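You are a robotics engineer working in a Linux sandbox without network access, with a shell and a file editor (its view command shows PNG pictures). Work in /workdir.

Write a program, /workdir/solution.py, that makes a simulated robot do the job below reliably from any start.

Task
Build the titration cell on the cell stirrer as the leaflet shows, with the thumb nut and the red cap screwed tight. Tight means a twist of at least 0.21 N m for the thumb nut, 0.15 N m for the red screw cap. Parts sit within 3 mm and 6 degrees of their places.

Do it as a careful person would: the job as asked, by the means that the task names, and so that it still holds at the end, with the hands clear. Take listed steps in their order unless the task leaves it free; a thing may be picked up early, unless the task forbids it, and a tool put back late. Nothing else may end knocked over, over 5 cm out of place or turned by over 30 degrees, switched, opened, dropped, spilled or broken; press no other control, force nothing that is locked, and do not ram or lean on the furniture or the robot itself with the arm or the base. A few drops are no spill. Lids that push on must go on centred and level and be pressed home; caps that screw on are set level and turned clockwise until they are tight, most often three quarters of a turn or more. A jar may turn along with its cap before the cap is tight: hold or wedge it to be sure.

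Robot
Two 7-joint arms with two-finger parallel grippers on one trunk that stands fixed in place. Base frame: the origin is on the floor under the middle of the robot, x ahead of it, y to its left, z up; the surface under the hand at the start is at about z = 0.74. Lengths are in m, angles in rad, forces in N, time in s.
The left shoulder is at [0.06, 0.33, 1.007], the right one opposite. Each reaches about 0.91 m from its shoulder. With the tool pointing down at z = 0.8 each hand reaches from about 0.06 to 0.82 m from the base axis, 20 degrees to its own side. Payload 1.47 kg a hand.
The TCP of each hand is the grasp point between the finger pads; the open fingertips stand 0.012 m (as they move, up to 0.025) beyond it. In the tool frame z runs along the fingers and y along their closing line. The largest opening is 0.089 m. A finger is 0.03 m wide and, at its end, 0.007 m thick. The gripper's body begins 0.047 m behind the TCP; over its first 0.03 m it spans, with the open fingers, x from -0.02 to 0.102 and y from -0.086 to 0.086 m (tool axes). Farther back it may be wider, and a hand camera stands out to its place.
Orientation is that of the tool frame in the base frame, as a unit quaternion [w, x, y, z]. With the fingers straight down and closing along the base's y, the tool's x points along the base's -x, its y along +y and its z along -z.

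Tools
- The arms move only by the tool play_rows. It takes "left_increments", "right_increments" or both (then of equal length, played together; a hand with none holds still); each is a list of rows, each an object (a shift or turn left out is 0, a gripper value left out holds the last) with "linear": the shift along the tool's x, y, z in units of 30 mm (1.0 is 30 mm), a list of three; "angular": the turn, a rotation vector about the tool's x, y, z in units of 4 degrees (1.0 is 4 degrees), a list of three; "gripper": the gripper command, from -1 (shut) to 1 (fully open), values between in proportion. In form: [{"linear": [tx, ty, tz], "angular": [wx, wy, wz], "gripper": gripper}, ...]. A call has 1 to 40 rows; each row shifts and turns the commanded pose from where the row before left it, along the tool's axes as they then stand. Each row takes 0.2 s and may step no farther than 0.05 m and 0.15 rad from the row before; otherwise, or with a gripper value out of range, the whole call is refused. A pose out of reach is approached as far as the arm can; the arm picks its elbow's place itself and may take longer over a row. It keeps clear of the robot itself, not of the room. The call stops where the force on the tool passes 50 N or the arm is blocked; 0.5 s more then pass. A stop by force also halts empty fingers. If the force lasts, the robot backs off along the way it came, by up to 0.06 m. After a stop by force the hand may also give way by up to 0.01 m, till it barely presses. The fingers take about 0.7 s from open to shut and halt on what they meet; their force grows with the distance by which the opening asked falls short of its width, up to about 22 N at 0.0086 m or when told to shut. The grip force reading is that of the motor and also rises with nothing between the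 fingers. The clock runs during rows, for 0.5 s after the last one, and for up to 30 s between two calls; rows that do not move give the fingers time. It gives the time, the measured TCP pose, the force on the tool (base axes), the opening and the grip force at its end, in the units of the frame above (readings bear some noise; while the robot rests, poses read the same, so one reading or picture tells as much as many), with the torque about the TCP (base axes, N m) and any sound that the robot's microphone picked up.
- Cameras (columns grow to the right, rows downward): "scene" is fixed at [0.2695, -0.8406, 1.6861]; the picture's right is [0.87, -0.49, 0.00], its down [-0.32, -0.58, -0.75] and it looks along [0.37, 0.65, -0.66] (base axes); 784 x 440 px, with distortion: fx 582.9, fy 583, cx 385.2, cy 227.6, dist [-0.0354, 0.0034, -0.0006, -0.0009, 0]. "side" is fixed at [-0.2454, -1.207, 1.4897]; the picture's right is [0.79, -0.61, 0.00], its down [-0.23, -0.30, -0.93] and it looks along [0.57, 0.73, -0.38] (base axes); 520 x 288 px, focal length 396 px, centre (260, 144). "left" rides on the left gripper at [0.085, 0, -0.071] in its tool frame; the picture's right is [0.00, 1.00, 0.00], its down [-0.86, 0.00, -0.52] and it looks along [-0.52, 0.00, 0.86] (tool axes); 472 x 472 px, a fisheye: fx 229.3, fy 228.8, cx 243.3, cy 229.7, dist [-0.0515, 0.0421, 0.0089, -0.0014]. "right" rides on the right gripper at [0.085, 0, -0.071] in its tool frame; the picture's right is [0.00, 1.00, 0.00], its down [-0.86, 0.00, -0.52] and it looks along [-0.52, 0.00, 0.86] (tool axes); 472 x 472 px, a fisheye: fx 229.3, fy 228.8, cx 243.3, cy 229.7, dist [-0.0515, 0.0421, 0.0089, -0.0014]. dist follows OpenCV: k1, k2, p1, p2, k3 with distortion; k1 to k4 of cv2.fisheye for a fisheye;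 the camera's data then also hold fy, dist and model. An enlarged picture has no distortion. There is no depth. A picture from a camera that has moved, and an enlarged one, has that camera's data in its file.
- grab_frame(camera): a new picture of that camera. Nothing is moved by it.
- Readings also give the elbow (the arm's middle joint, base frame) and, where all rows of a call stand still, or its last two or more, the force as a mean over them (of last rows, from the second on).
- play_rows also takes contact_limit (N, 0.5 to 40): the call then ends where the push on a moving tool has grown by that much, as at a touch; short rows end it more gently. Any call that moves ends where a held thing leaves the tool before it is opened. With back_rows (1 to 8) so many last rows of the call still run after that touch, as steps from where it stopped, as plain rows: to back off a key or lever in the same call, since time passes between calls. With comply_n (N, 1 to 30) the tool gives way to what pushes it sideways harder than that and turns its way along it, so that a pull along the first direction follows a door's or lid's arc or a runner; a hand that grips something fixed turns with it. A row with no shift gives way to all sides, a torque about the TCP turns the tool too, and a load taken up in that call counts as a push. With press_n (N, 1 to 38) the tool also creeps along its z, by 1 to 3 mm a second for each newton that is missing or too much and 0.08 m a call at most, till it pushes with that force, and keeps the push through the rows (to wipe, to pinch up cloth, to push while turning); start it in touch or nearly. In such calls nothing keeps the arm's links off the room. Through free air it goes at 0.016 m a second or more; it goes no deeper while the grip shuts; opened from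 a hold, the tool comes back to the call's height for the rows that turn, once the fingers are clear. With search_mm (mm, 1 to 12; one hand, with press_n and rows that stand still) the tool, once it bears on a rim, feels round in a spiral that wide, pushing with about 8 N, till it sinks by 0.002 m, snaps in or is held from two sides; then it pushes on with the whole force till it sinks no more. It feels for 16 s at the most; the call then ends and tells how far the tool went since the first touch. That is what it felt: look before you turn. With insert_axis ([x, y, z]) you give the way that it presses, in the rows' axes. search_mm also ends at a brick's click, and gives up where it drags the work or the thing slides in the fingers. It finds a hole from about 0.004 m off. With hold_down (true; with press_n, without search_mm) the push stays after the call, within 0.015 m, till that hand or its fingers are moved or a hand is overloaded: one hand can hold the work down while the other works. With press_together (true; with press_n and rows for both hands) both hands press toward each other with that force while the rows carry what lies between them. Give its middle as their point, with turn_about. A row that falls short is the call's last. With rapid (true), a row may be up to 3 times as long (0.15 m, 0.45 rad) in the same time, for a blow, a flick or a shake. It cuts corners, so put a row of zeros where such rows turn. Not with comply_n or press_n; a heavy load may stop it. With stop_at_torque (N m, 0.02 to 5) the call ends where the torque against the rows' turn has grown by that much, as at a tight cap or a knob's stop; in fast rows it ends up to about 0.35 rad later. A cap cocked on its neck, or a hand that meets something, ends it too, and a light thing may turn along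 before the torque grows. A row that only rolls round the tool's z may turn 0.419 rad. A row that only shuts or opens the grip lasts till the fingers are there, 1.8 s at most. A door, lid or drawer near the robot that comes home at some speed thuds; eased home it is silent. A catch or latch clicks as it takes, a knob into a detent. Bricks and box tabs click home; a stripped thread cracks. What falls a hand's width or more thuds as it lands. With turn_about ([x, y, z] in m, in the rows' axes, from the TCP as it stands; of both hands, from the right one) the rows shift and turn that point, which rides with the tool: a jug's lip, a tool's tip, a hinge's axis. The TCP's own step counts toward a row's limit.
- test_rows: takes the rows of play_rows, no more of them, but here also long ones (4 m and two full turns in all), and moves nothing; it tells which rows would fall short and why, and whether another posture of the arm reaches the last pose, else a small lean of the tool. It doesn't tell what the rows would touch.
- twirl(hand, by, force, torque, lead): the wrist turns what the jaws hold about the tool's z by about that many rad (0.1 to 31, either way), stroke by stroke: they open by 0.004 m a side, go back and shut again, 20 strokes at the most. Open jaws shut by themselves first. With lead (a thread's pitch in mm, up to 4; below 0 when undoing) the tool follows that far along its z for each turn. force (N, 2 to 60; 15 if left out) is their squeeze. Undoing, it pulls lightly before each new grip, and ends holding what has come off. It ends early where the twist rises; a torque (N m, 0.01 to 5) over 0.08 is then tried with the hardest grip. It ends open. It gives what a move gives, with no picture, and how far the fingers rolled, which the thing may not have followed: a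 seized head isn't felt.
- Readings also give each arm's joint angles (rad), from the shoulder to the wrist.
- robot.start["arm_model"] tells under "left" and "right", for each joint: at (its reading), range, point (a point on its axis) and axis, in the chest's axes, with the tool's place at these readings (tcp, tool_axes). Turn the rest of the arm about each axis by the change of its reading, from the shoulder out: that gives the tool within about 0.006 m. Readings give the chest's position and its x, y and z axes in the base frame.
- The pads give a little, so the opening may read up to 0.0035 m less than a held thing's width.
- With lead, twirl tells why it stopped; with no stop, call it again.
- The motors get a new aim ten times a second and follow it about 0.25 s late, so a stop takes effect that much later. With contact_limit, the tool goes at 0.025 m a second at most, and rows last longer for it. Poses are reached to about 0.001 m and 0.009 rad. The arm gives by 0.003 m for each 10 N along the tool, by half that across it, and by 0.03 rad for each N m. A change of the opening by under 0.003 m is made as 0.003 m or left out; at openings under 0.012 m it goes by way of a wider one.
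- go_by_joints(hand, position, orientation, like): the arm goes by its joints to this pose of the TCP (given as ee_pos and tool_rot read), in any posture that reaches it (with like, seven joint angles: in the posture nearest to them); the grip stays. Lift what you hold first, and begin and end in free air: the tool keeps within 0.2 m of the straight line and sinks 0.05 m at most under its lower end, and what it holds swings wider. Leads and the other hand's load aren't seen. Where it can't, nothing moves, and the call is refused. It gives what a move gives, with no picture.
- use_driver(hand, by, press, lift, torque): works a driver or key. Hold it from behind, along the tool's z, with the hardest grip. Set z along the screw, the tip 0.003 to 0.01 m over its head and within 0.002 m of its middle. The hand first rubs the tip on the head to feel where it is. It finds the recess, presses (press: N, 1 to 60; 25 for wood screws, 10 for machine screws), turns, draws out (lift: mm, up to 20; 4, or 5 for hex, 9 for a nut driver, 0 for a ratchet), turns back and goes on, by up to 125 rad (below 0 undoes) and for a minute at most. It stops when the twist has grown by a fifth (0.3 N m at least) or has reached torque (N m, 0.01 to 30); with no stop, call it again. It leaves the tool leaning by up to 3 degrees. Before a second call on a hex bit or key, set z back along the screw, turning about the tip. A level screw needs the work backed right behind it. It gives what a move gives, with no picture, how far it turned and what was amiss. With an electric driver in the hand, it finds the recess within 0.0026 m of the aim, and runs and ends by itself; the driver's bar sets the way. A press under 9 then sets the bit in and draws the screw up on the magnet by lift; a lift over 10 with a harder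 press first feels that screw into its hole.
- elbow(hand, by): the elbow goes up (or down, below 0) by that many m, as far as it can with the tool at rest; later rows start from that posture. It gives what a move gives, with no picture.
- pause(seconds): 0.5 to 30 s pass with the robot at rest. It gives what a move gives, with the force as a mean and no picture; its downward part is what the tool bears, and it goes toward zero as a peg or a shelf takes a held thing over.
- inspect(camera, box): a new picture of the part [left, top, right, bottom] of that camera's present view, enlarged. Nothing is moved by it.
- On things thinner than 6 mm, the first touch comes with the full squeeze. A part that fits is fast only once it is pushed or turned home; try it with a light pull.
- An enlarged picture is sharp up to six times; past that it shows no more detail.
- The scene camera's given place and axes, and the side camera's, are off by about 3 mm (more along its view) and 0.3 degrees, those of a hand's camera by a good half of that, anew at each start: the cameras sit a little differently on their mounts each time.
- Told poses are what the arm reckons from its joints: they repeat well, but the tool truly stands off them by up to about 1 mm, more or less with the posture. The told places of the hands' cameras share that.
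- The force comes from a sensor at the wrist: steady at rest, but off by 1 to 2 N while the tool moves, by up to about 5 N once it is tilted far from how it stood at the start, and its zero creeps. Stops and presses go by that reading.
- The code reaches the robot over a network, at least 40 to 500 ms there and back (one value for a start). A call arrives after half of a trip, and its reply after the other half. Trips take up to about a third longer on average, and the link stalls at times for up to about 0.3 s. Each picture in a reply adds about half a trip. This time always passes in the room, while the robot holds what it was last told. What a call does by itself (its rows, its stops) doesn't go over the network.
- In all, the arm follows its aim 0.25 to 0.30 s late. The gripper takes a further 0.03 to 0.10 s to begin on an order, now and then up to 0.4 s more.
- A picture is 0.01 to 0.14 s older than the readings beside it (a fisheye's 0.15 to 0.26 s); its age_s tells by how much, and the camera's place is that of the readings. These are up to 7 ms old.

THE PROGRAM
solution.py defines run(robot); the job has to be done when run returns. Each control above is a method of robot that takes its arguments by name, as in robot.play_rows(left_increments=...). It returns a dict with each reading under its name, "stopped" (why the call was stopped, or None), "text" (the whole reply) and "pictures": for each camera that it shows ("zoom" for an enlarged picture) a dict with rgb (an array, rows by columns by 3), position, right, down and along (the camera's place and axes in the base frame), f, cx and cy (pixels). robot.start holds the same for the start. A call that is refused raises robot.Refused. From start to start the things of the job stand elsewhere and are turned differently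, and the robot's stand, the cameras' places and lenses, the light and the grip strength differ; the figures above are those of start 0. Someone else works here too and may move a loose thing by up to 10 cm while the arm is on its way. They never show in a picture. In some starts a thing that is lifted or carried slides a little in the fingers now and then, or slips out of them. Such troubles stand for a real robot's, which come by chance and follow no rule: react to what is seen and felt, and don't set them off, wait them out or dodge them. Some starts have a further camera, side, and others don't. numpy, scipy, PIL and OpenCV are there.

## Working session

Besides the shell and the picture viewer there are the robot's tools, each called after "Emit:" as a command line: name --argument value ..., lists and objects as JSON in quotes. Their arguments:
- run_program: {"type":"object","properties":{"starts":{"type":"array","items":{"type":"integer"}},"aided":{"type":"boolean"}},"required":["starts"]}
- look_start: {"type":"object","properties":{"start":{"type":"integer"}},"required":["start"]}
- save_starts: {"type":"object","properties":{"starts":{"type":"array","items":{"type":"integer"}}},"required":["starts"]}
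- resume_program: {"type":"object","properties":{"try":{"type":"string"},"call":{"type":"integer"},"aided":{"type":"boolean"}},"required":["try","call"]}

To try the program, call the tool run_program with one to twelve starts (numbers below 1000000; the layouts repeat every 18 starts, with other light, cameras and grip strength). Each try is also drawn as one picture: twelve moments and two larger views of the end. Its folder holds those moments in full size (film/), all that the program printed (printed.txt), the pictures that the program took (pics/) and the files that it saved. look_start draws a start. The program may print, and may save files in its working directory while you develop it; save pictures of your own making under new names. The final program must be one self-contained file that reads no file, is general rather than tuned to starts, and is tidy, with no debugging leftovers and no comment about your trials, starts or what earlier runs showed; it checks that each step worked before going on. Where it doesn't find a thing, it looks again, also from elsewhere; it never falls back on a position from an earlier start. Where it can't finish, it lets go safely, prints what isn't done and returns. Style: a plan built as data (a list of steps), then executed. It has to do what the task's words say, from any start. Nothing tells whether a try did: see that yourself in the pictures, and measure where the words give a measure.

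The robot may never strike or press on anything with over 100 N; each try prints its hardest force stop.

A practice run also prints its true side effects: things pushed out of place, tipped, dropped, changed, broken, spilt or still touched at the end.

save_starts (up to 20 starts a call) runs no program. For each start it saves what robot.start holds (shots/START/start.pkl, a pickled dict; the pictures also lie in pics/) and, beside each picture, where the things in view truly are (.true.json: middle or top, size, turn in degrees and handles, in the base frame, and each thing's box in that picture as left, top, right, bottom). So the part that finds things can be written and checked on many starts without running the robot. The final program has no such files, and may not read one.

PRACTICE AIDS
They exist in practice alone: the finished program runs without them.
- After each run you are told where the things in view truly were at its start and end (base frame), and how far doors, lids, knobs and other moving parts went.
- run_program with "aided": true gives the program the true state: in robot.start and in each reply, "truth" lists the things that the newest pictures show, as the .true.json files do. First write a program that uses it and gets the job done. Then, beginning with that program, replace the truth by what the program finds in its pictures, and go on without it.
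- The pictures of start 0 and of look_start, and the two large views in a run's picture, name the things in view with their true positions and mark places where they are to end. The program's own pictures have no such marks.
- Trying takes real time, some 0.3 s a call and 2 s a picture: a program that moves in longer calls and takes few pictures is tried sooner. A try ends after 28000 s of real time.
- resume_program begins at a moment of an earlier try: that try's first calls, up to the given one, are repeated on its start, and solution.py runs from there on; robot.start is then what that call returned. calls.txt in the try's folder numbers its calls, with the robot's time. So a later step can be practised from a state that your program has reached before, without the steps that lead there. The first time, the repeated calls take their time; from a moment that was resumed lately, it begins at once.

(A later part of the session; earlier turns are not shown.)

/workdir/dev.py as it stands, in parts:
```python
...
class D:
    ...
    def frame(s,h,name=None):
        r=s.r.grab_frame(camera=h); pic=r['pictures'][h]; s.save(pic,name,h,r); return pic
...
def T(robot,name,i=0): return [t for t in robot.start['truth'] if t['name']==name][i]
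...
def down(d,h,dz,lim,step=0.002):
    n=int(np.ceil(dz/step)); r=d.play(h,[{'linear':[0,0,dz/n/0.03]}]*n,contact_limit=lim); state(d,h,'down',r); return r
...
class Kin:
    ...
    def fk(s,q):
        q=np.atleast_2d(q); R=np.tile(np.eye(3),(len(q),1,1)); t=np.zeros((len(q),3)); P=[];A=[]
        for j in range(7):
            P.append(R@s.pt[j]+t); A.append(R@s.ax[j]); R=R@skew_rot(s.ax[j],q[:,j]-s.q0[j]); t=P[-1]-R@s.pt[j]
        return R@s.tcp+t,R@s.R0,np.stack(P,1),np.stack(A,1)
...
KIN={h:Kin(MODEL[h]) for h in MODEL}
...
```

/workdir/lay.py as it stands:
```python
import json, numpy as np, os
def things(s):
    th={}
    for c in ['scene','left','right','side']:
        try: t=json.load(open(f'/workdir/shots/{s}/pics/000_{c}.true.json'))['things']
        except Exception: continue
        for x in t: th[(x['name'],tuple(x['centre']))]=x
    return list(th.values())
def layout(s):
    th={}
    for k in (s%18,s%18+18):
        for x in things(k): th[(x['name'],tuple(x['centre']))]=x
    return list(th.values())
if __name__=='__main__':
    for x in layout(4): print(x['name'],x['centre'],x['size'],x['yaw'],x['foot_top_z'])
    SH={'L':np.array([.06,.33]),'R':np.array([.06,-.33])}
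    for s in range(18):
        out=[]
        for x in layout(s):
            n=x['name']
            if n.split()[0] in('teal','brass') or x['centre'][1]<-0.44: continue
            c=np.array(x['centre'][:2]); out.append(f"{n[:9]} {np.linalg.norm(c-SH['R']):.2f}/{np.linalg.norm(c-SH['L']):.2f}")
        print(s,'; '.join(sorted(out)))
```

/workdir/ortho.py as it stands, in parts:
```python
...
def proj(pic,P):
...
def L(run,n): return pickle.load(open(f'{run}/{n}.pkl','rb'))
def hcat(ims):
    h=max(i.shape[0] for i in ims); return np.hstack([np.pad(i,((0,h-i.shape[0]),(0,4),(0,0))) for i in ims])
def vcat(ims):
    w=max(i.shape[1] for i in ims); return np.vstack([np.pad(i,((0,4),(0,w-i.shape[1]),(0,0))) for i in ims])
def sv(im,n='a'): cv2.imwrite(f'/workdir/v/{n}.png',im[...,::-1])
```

```bash
cd /workdir
python3 - <<'E'
from dev import *
import pickle
K=KIN['left']
for s,q in [(0,[0.674,-0.374,-0.278,2.07,-0.061,1.395,-2.058]),(0,[0.517,-0.379,-0.157,2.094,-0.016,1.377,-1.946]),(1,[0.541,-0.428,-0.19,2.147,-0.047,1.372,-1.986]),(5,[0.506,-0.445,-0.176,2.208,-0.042,1.321,-1.857]),(6,[0.548,-0.424,-0.197,2.155,-0.052,1.363,-2.046]),(6,[0.475,-0.463,-0.159,2.194,-0.038,1.332,-1.747]),(7,[0.463,-0.408,-0.126,2.178,-0.028,1.34,-2.22]),(8,[0.92,-0.518,-0.567,2.025,-0.237,1.539,-2.365])]:
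    p,R,P,A=K.fk(np.array(q)); print(s,'elbow',np.round(P[0,3],3),'axis',np.round(A[0,3],2),'j3pt',np.round(P[0,2],3))
home=np.array([0,-1.0,0,2.38,0,1.59,0])
for s in range(36):
    d=pickle.load(open(f'shots/{s}/start.pkl','rb')); q0=np.array(d['left_joint angles'])
    Q=q0+np.linspace(0,1,21)[:,None]*(home-q0); p,R,P,A=K.fk(Q)
    print(s,np.round(q0[:3],2),'start elbow',np.round(P[0,3,:2],3),'max y',np.round(P[:,3,1].max(),3), end=' | ' if s%2==0 else '\n')
E
python3 - <<'E'
from PIL import Image
im=Image.open('/workdir/runs/014_start0/film.png'); print(im.size)
E
ls runs/014_start0/film | head -20
```

```text
0 elbow [0.022 0.379 1.298] axis [ 0.4   0.91 -0.1 ] j3pt [-0.024  0.397  1.28 ]
0 elbow [0.012 0.367 1.298] axis [ 0.36  0.93 -0.06] j3pt [-0.034  0.384  1.279]
1 elbow [1.000e-03 3.770e-01 1.295e+00] axis [ 0.36  0.93 -0.08] j3pt [-0.044  0.393  1.274]
5 elbow [-0.005  0.377  1.294] axis [ 0.34  0.94 -0.08] j3pt [-0.05   0.391  1.272]
6 elbow [0.003 0.377 1.295] axis [ 0.36  0.93 -0.08] j3pt [-0.043  0.393  1.274]
6 elbow [-0.011  0.376  1.292] axis [ 0.33  0.94 -0.07] j3pt [-0.056  0.39   1.269]
7 elbow [0.002 0.367 1.297] axis [ 0.34  0.94 -0.05] j3pt [-0.044  0.382  1.276]
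8 elbow [0.018 0.432 1.283] axis [ 0.39  0.88 -0.27] j3pt [-0.028  0.445  1.262]
0 [ 0.82 -0.2  -0.32] start elbow [0.067 0.347] max y 0.387 | 1 [ 0.7  -0.23 -0.24] start elbow [0.055 0.351] max y 0.38
2 [ 0.86 -0.16 -0.35] start elbow [0.075 0.341] max y 0.387 | 3 [ 0.68 -0.28 -0.24] start elbow [0.043 0.36 ] max y 0.382
4 [ 0.57 -0.18  0.11] start elbow [0.056 0.325] max y 0.361 | 5 [ 0.69 -0.21 -0.23] start elbow [0.06  0.346] max y 0.378
6 [ 0.7  -0.25 -0.24] start elbow [0.051 0.354] max y 0.381 | 7 [ 0.69 -0.28 -0.26] start elbow [0.043 0.361] max y 0.383
8 [ 1.03 -0.44 -0.64] start elbow [0.042 0.422] max y 0.433 | 9 [ 0.96 -0.52 -0.33] start elbow [0.015 0.423] max y 0.428
10 [ 0.69 -0.27 -0.25] start elbow [0.045 0.359] max y 0.382 | 11 [ 0.68 -0.32 -0.27] start elbow [0.033 0.369] max y 0.386
12 [0.24 0.08 0.28] start elbow [0.127 0.298] max y 0.336 | 13 [ 0.68 -0.29 -0.25] start elbow [0.042 0.361] max y 0.383
14 [ 0.66 -0.38 -0.28] start elbow [0.02  0.379] max y 0.39 | 15 [ 1.1  -0.48 -0.42] start elbow [0.037 0.423] max y 0.434
16 [ 0.69 -0.28 -0.25] start elbow [0.044 0.36 ] max y 0.383 | 17 [ 0.78 -0.33 -0.15] start elbow [0.032 0.368] max y 0.389
18 [ 0.7  -0.22 -0.23] start elbow [0.058 0.348] max y 0.379 | 19 [ 0.7  -0.23 -0.24] start elbow [0.055 0.35 ] max y 0.38
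20 [ 0.74 -0.26 -0.08] start elbow [0.046 0.349] max y 0.379 | 21 [ 0.7  -0.2  -0.23] start elbow [0.061 0.345] max y 0.378
22 [ 0.74 -0.15 -0.24] start elbow [0.073 0.335] max y 0.378 | 23 [ 0.57 -0.12 -0.07] start elbow [0.077 0.323] max y 0.363
24 [ 0.68 -0.28 -0.25] start elbow [0.043 0.361] max y 0.383 | 25 [ 0.71 -0.28 -0.06] start elbow [0.039 0.352] max y 0.378
26 [ 0.97 -0.35 -0.62] start elbow [0.052 0.396] max y 0.417 | 27 [ 1.03 -0.32 -0.53] start elbow [0.058 0.385] max y 0.414
28 [ 0.62 -0.47 -0.28] start elbow [-0.002  0.392] max y 0.395 | 29 [ 0.68 -0.27 -0.26] start elbow [0.045 0.359] max y 0.382
30 [ 0.66 -0.24 -0.  ] start elbow [0.046 0.341] max y 0.372 | 31 [ 0.54 -0.11 -0.32] start elbow [0.084 0.335] max y 0.367
32 [ 1.13 -0.38 -0.85] start elbow [0.063 0.416] max y 0.437 | 33 [ 1.17 -0.36 -0.66] start elbow [0.065 0.401] max y 0.43
34 [ 0.69 -0.24 -0.24] start elbow [0.053 0.352] max y 0.38 | 35 [ 0.96 -0.18 -0.44] start elbow [0.075 0.348] max y 0.396
(1280, 1000)
00_0s.png
01_6s.png
02_13s.png
03_13s.png
04_20s.png
05_26s.png
06_31s.png
07_37s.png
08_43s.png
09_43s.png
10_43s.png
11_47s.png
```

```bash
cd /workdir
python3 - <<'E'
from ortho import *
rows=[]
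for s in (3,10):
    r=f'runs/014_start{s}'
    rows.append(hcat([cv2.resize(L(r,n)['rgb'],(330,330),interpolation=cv2.INTER_AREA) for n in ('left0_z','left1_z','left1_f','right1_z','right1_f')]))
rows.append(hcat([cv2.resize(L(f'runs/014_start{s}',n)['rgb'],(330,330),interpolation=cv2.INTER_AREA) for s,n in ((2,'left_fing20'),(2,'right_fing20'),(12,'left_fing20'),(9,'right_fing40'),(13,'left_fing40'))]))
sv(vcat(rows))
E
```

```text
(no output)
```

View /workdir/v/a.png

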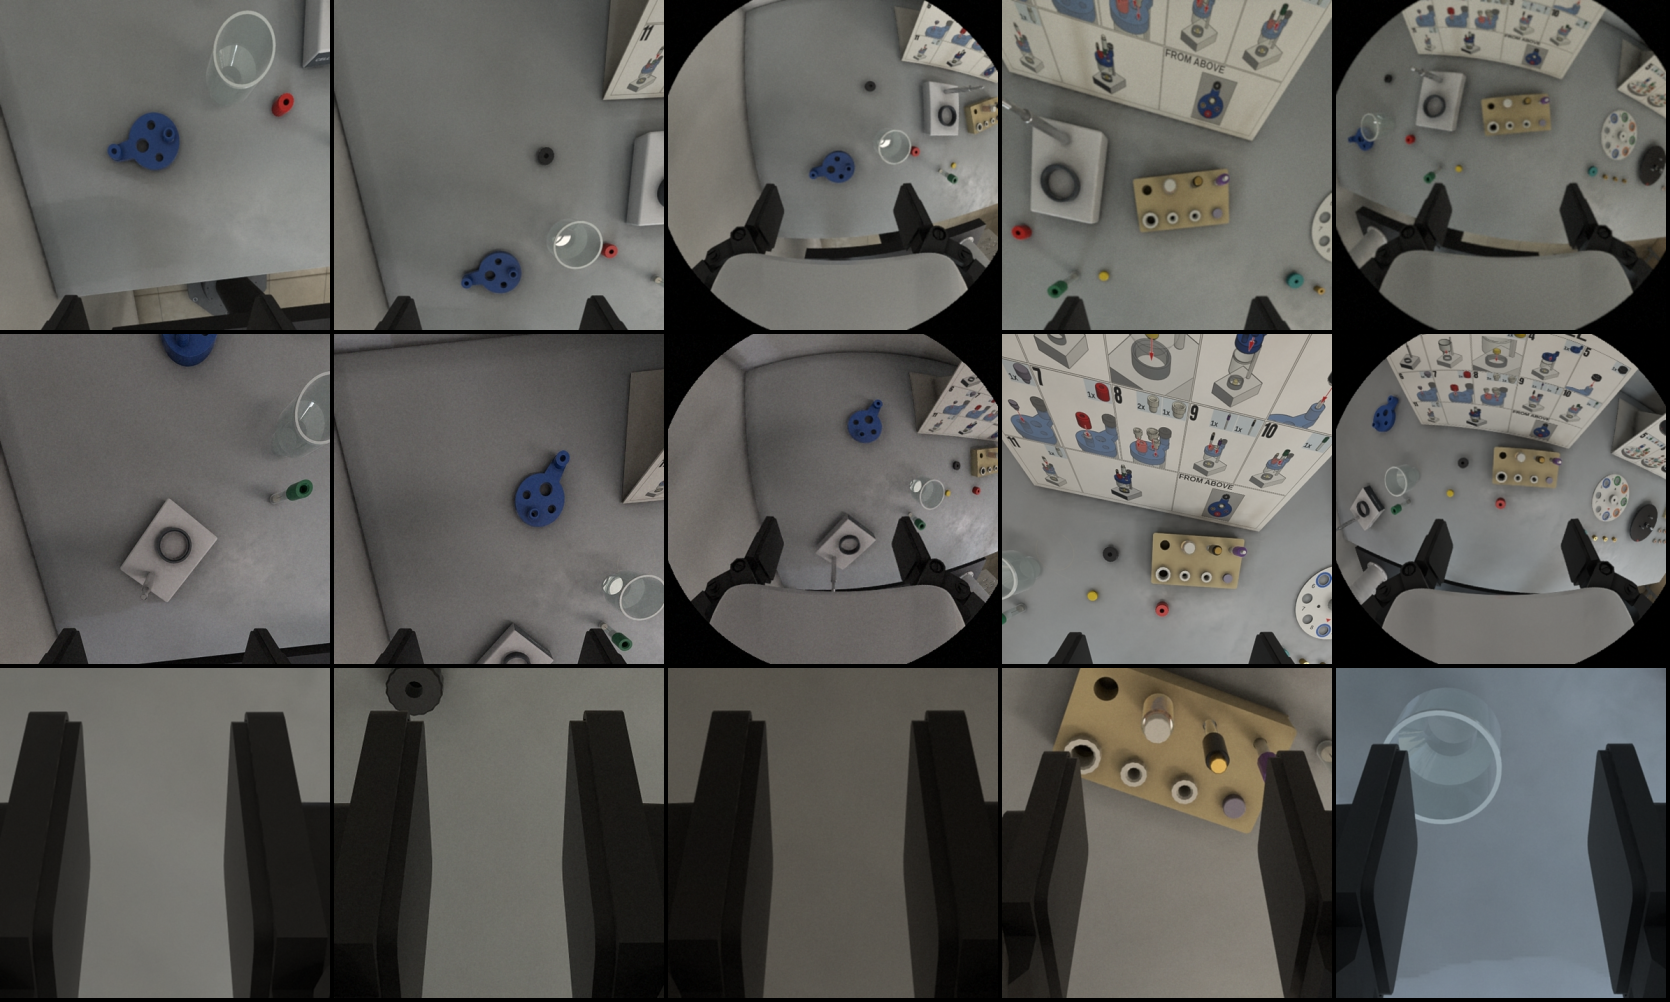

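```bash
cd /workdir; cat > col.py <<'E'
from ortho import *
import lay,collections
S=[0,1,2,3,5,6,7,8,9,10,12,13]
spots={'cell lid':(None,19),'red screw cap':(9,21),'stirring disc':(4,11),'thumb nut':(9.5,16),'generator electrode':(9.5,90),'rubber septum':(4,15),'wide joint sleeve':(12,21),'gas inlet tube':(5.5,90),'orange drying tube':(4,62),'glass cell body':(36.7,100),'electrode holder':(8,34),'black indicator electrode':(2,104)}
def Rz(a): return np.array([[np.cos(a),-np.sin(a),0],[np.sin(a),np.cos(a),0],[0,0,1]])
out=collections.defaultdict(list)
for s in S:
    for h in('left','right'):
        g=[]
        for k in range(3):
            f=L(f'runs/014_start{s}',f'{h}{k}_f'); g.append(np.median(f['rgb'][100:260,130:350].reshape(-1,3),0))
        g=np.median(g,0); print(s,h[0],g.astype(int),end='; ')
        for k in range(3):
            p=L(f'runs/014_start{s}',f'{h}{k}_z'); im=np.log((p['rgb']+6.)/(g+6)).astype(np.float32)
            def add(n,c,r,z):
                a=np.linspace(0,6.28,16,endpoint=False); P=np.c_[c[0]+r*1e-3*np.cos(a),c[1]+r*1e-3*np.sin(a),a*0+z]
                uv=proj(p,P).astype(np.float32)
                if uv.min()<10 or uv[:,0].max()>460 or uv[:,1].max()>410: return
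                v=np.median(cv2.remap(im,uv[None,:,0],uv[None,:,1],1)[0],0); out[n].append([v[0]-v[1],v[2]-v[1],v.mean()])
            for t in lay.layout(s):
                n=t['name']; c=np.array(t['centre']); R=Rz(np.radians(t['yaw']))
                if n=='cell lid': add(n,c-R@[0,.018,0],38,.759)
                elif n=='cell stirrer': add('ring',c-R@[0,.018,0],26,.794); add('box',c-R@[0,.018,0],42,.782); add('table',c,130,.74)
                elif n in spots: add(n,c,spots[n][0],t['foot_top_z'][0]+spots[n][1]*1e-3)
                elif n=='teal knob' or n=='turntable knob': add(n,c,10,.756)
print()
for n,v in out.items():
    v=np.array(v); print(f'{n[:22]:22}',len(v),*[np.round(np.percentile(v[:,i],[0,50,100]),2) for i in range(3)])
E
python3 col.py
```

```text
0 l [107 110 107]; 0 r [117 122 119]; 1 l [101  96  89]; 1 r [92 88 79]; 2 l [102 101  97]; 2 r [112 112 105]; 3 l [108 109 106]; 3 r [108 108 103]; 5 l [97 99 96]; 5 r [105 106 105]; 6 l [123 120 121]; 6 r [118 114 107]; 7 l [129 129 124]; 7 r [133 131 125]; 8 l [94 97 94]; 8 r [103 109 108]; 9 l [108 100  94]; 9 r [113 108 100]; 10 l [110 108 107]; 10 r [121 119 114]; 12 l [81 77 70]; 12 r [95 96 89]; 13 l [108 119 128]; 13 r [105 114 121]; 
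cell lid               28 [-0.45 -0.35 -0.16] [0.38 0.51 0.59] [-0.86 -0.56 -0.25]
thumb nut              46 [-0.    0.02  0.04] [-0.03  0.    0.05] [-1.36 -1.08 -0.39]
glass cell body        19 [-0.04 -0.01  0.01] [-0.03 -0.01  0.02] [-0.01  0.22  0.51]
red screw cap          36 [0.62 1.11 1.35] [-0.1  -0.04  0.03] [-0.74 -0.53 -0.12]
ring                   41 [-0.07 -0.03  0.03] [0.01 0.05 0.12] [-1.06 -0.79 -0.07]
box                    38 [-0.01  0.02  0.04] [-0.02 -0.    0.06] [-0.02  0.19  0.4 ]
table                  21 [-0.02  0.    0.02] [-0.07 -0.    0.04] [-0.16 -0.05  0.24]
stirring disc          44 [0.12 0.15 0.19] [-1.45 -1.18 -0.75] [-0.41 -0.14  0.24]
wide joint sleeve      37 [0.01 0.04 0.12] [-0.3  -0.06  0.01] [-0.2   0.21  0.47]
generator electrode    29 [-0.66 -0.55 -0.31] [-0.33 -0.28 -0.13] [-0.83 -0.54 -0.04]
rubber septum          24 [0.03 0.06 0.07] [0.03 0.1  0.16] [-0.14 -0.    0.13]
orange drying tube     22 [-0.    0.03  0.04] [-0.07 -0.05  0.01] [0.15 0.35 0.58]
black indicator electr 17 [0.1  0.2  0.23] [-0.65 -0.57 -0.28] [-0.44 -0.28  0.37]
gas inlet tube         17 [0.   0.25 0.43] [0.02 0.36 0.67] [-0.53 -0.32 -0.03]
electrode holder       16 [0.1  0.12 0.13] [-0.29 -0.27 -0.22] [-0.14  0.01  0.19]
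turntable knob         1 [-0.82 -0.82 -0.82] [-0.01 -0.01 -0.01] [-0.37 -0.37 -0.37]
```

```bash
cd /workdir; mkdir -p src; cat > src/a_base.py <<'E'
"""Builds the titration cell on its stirrer, as the leaflet shows.

Shapes are given in mm in a thing's own frame (origin under its axis); all else is in m, in the base frame.
"""
import itertools
from dataclasses import dataclass, field, replace

import cv2
import numpy as np
from scipy.spatial.transform import Rotation

MM = 1e-3
UP = np.array([0.0, 0.0, 1.0])
TABLE = 0.74
BENCH = np.array([[0.28, -0.44], [0.92, 0.47]])     # the part of the table where the kit may stand
LEFT_WALL, FRONT_WALL = 0.49, 0.99


class Trouble(Exception):
    """Something did not go as it should have."""


def turn(yaw):
    """Rotation matrix about the vertical."""
    return Rotation.from_rotvec([0.0, 0.0, yaw]).as_matrix()


def attitude(heading, lean):
    """Tool axes with the camera toward `heading` and the fingers leaning that way from straight down."""
    return turn(heading) @ np.diag([1.0, -1.0, -1.0]) @ Rotation.from_rotvec([0.0, lean, 0.0]).as_matrix()


def lattice(low, high, counts=(2, 2, 2)):
    """Points that fill the box between two corners."""
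    return np.array(list(itertools.product(*map(np.linspace, low, high, counts))))


# ---------------------------------------------------------------- the hand

CAMERA = np.array([85.0, 0.0, -71.0]) * MM
FULL_OPENING = 0.089


def fingertip(opening):
    """How far the fingertips stand beyond the TCP."""
    return np.sqrt(0.055 ** 2 - (opening / 2 - 0.0095) ** 2) - 0.030


def finger_boxes(opening):
    """Rubber pads, plates, spines and knuckles of both fingers, as pairs of corners in the tool frame."""
    base = np.array([0.0, opening / 2, fingertip(opening)])
    boxes = base + MM * np.array([[(-15, 0, -39), (15, 2, -1)], [(-16, 2, -40), (16, 7, 0)],
                                  [(-8.3, 7, -40), (8.3, 13.5, -7)], [(-14, 2, -58), (14, 17, -39)]])
    return np.concatenate([boxes, boxes * [1, -1, 1]])


def body_boxes(opening):
    """Finger linkages, palm, cable box, camera and its bracket, as pairs of corners in the tool frame."""
    base = np.array([0.0, opening / 2, fingertip(opening)])
    links = base + MM * np.array([[(-14, 0, -80), (14, 17 + 7 * k, -44 - 6.5 * k)] for k in (1, 2, 3, 4)])
    body = MM * np.array([[(-22, -51, -150), (38, 51, -47)], [(-58, -19, -125), (-33, 19, -82)],
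                          [(75, -16, -104), (115, 16, -66)], [(38, -12, -130), (75, 12, -80)]])
    return np.concatenate([links, links * [1, -1, 1], body])
E
cat > fing.py <<'E'
exec(open('src/a_base.py').read())
from ortho import *
S=[0,1,2,3,5,6,7,8,9,10,12,13]
def mask(p,boxes,shift=np.zeros(3)):
    pos,R=p['tcp']; m=np.zeros((472,472),np.uint8)
    a=np.radians(31.06); A=np.array([p['right'],p['down'],p['along']])
    for b in boxes:
        uv=proj(p,pos+(lattice(*b)-shift)@R.T); cv2.fillConvexPoly(m,cv2.convexHull((uv*16).round().astype(np.int32)),255,cv2.LINE_AA,4)
    return m
ims=[]
for s in S:
  for h in('left','right'):
    out=[]
    for w in (20,40):
        p=L(f'runs/014_start{s}',f'{h}_fing{w}'); B=finger_boxes(p['width']); g=np.log(p['rgb'].mean(2)+6).astype(np.float32)
        A=np.array([p['right'],p['down'],p['along']]); pos,R=p['tcp']
        d=(pos+R@[0.016,0,0.025]-p['position'])@A[2]
        for side in (B[:3],B[4:7]):
            m=mask(p,side)/255.; t=(cv2.GaussianBlur(m,(0,0),4)-cv2.GaussianBlur(m,(0,0),1)).astype(np.float32)[:260]
            r=cv2.matchTemplate(cv2.copyMakeBorder(g,40,40,40,40,cv2.BORDER_REPLICATE)[:340],t,cv2.TM_CCORR); v,u=np.unravel_index(r.argmax(),r.shape)
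            out+=[(u-40)*d/p['f']*1e3,(v-40)*d/p['f']*1e3]
        if w==20 and len(ims)<3 and s>1:
            m=mask(p,B); im=np.clip(p['rgb']*1.8,0,255).astype(np.uint8); e=cv2.Canny(m,50,100); im[e>0]=(255,0,0); ims.append(im)
    o=np.array(out); print(s,h[0],'told',np.round(R.T@(p['position']-pos)*1e3,1),'w20 uv',np.round([(o[0]+o[2])/2,(o[1]+o[3])/2],2),'sep',round(o[0]-o[2],2),'w40',np.round([(o[4]+o[6])/2,(o[5]+o[7])/2],2),'sep',round(o[4]-o[6],2),'dv',round(o[5]-o[7],2))
sv(hcat(ims))
E
python3 fing.py
```

```text
0 l told [ 83.9  -0.4 -72.2] w20 uv [0.19 3.56] sep 0.0 w40 [0.15 3.55] sep -0.3 dv -0.3
0 r told [ 84.2   1.  -70.9] w20 uv [0.61 3.02] sep -0.28 w40 [0.51 3.08] sep -0.73 dv 0.0
1 l told [ 85.3   1.1 -71.2] w20 uv [0.62 1.61] sep -0.09 w40 [0.52 1.77] sep -0.15 dv -0.3
1 r told [ 86.3   0.4 -70.2] w20 uv [-0.85 -2.27] sep -0.19 w40 [-0.81 -2.21] sep -0.44 dv 0.0
2 l told [ 85.7  -1.7 -71.8] w20 uv [-3.05  1.1 ] sep -0.19 w40 [-3.12  1.11] sep 0.0 dv 0.15
2 r told [ 84.2  -0.4 -71. ] w20 uv [-1.04  1.7 ] sep 0.38 w40 [-1.03  1.62] sep 0.29 dv 0.0
3 l told [ 86.9   0.3 -70.9] w20 uv [ 0.67 -1.15] sep 0.57 w40 [ 0.52 -1.11] sep 0.74 dv -0.15
3 r told [ 85.6  -1.2 -70.7] w20 uv [-1.47 -0.66] sep -0.28 w40 [-1.55 -0.59] sep -0.44 dv 0.0
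5 l told [ 86.1   1.1 -71.2] w20 uv [1.52 2.33] sep 1.14 w40 [1.34 1.48] sep 1.19 dv -1.48
5 r told [ 86.   -0.7 -70.4] w20 uv [0.24 2.08] sep 0.47 w40 [0.15 2.28] sep 0.59 dv 0.15
6 l told [ 86.5  -0.1 -70.8] w20 uv [-0.05  0.33] sep 0.29 w40 [-0.15  0.3 ] sep 0.3 dv 0.0
6 r told [ 85.2  -1.  -70.5] w20 uv [-0.47  1.37] sep 0.57 w40 [-0.51  1.47] sep 0.44 dv 0.0
7 l told [ 84.2  -0.2 -71.5] w20 uv [0.76 1.14] sep 0.57 w40 [0.59 1.18] sep 0.88 dv -0.29
7 r told [ 84.7   0.5 -70.9] w20 uv [0.   0.76] sep -0.19 w40 [0.   0.66] sep -0.59 dv 0.15
8 l told [ 86.4  -1.1 -71.2] w20 uv [-0.81  0.43] sep 0.67 w40 [-0.97  0.52] sep 0.74 dv 0.15
8 r told [ 84.7  -1.6 -70.8] w20 uv [0.38 1.13] sep 0.19 w40 [0.44 1.25] sep 0.29 dv -0.15
9 l told [ 85.4  -1.1 -71.1] w20 uv [-2.09  1.57] sep 0.95 w40 [-1.85  1.63] sep 0.74 dv 0.0
9 r told [ 84.2  -0.6 -71. ] w20 uv [0.52 2.59] sep 0.09 w40 [0.44 2.72] sep 0.29 dv -0.15
10 l told [ 85.7  -1.2 -71.1] w20 uv [-1.66 -0.9 ] sep 0.29 w40 [-1.63 -0.96] sep -0.3 dv 0.15
10 r told [ 84.7  -0.6 -71.1] w20 uv [-0.57  2.03] sep 0.19 w40 [0.22 1.69] sep -0.15 dv -0.15
12 l told [ 84.2  -0.6 -71.5] w20 uv [-0.14  2.23] sep 0.28 w40 [-0.15  2.29] sep 0.29 dv -0.15
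12 r told [ 84.7   0.2 -70.9] w20 uv [ 0.14 -0.28] sep -0.47 w40 [-0.15 -0.37] sep -0.88 dv -0.15
13 l told [ 85.2  -1.3 -71.4] w20 uv [-0.71  0.67] sep 0.48 w40 [-1.18  0.44] sep 0.59 dv 0.0
13 r told [ 84.4  -0.6 -70.9] w20 uv [-1.13  1.6 ] sep -0.38 w40 [-1.25  1.62] sep -0.73 dv 0.0
```

View /workdir/v/a.png

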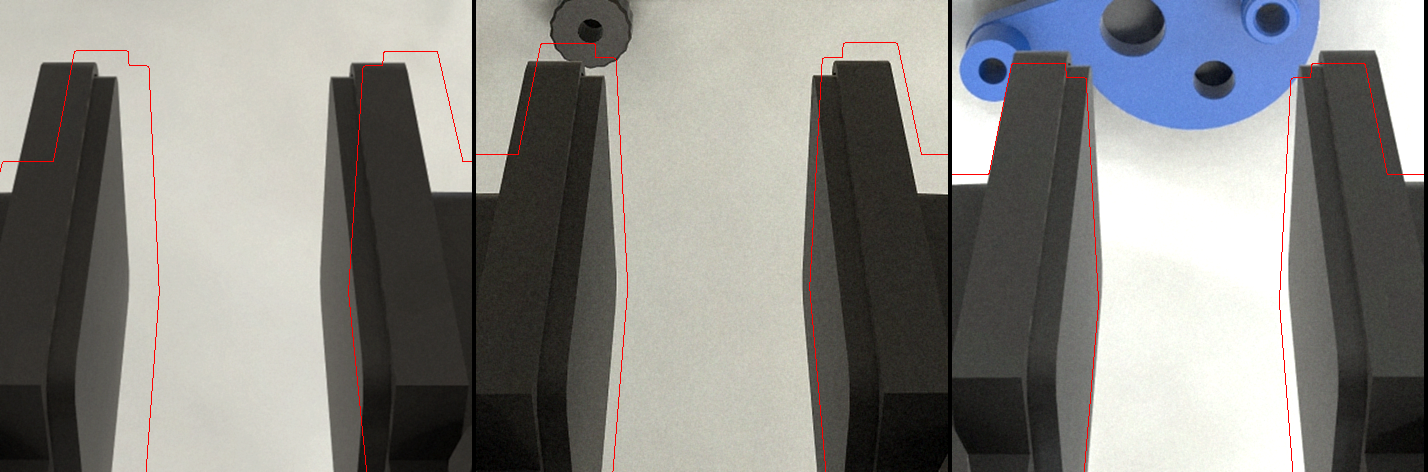

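```bash
cd /workdir && ls && cat src/a_base.py
```

```text
col.py
dev.py
e1.py
e10.py
e11.py
e2.py
e3.py
e4.py
e5.py
e6.py
e7.py
e8.py
e9.py
fing.py
lay.py
mo.py
mont.py
ortho.py
pics
pk.py
runs
shots
solution.py
src
start0
summ.py
t.py
v
"""Builds the titration cell on its stirrer, as the leaflet shows.

Shapes are given in mm in a thing's own frame (origin under its axis); all else is in m, in the base frame.
"""
import itertools
from dataclasses import dataclass, field, replace

import cv2
import numpy as np
from scipy.spatial.transform import Rotation

MM = 1e-3
UP = np.array([0.0, 0.0, 1.0])
TABLE = 0.74
BENCH = np.array([[0.28, -0.44], [0.92, 0.47]])     # the part of the table where the kit may stand
LEFT_WALL, FRONT_WALL = 0.49, 0.99


class Trouble(Exception):
    """Something did not go as it should have."""


def turn(yaw):
    """Rotation matrix about the vertical."""
    return Rotation.from_rotvec([0.0, 0.0, yaw]).as_matrix()


def attitude(heading, lean):
    """Tool axes with the camera toward `heading` and the fingers leaning that way from straight down."""
    return turn(heading) @ np.diag([1.0, -1.0, -1.0]) @ Rotation.from_rotvec([0.0, lean, 0.0]).as_matrix()


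def lattice(low, high, counts=(2, 2, 2)):
    """Points that fill the box between two corners."""
    return np.array(list(itertools.product(*map(np.linspace, low, high, counts))))


# ---------------------------------------------------------------- the hand

CAMERA = np.array([85.0, 0.0, -71.0]) * MM
FULL_OPENING = 0.089


def fingertip(opening):
    """How far the fingertips stand beyond the TCP."""
    return np.sqrt(0.055 ** 2 - (opening / 2 - 0.0095) ** 2) - 0.030


def finger_boxes(opening):
    """Rubber pads, plates, spines and knuckles of both fingers, as pairs of corners in the tool frame."""
    base = np.array([0.0, opening / 2, fingertip(opening)])
    boxes = base + MM * np.array([[(-15, 0, -39), (15, 2, -1)], [(-16, 2, -40), (16, 7, 0)],
                                  [(-8.3, 7, -40), (8.3, 13.5, -7)], [(-14, 2, -58), (14, 17, -39)]])
    return np.concatenate([boxes, boxes * [1, -1, 1]])


def body_boxes(opening):
    """Finger linkages, palm, cable box, camera and its bracket, as pairs of corners in the tool frame."""
    base = np.array([0.0, opening / 2, fingertip(opening)])
    links = base + MM * np.array([[(-14, 0, -80), (14, 17 + 7 * k, -44 - 6.5 * k)] for k in (1, 2, 3, 4)])
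    body = MM * np.array([[(-22, -51, -150), (38, 51, -47)], [(-58, -19, -125), (-33, 19, -82)],
                          [(75, -16, -104), (115, 16, -66)], [(38, -12, -130), (75, 12, -80)]])
    return np.concatenate([links, links * [1, -1, 1], body])
```

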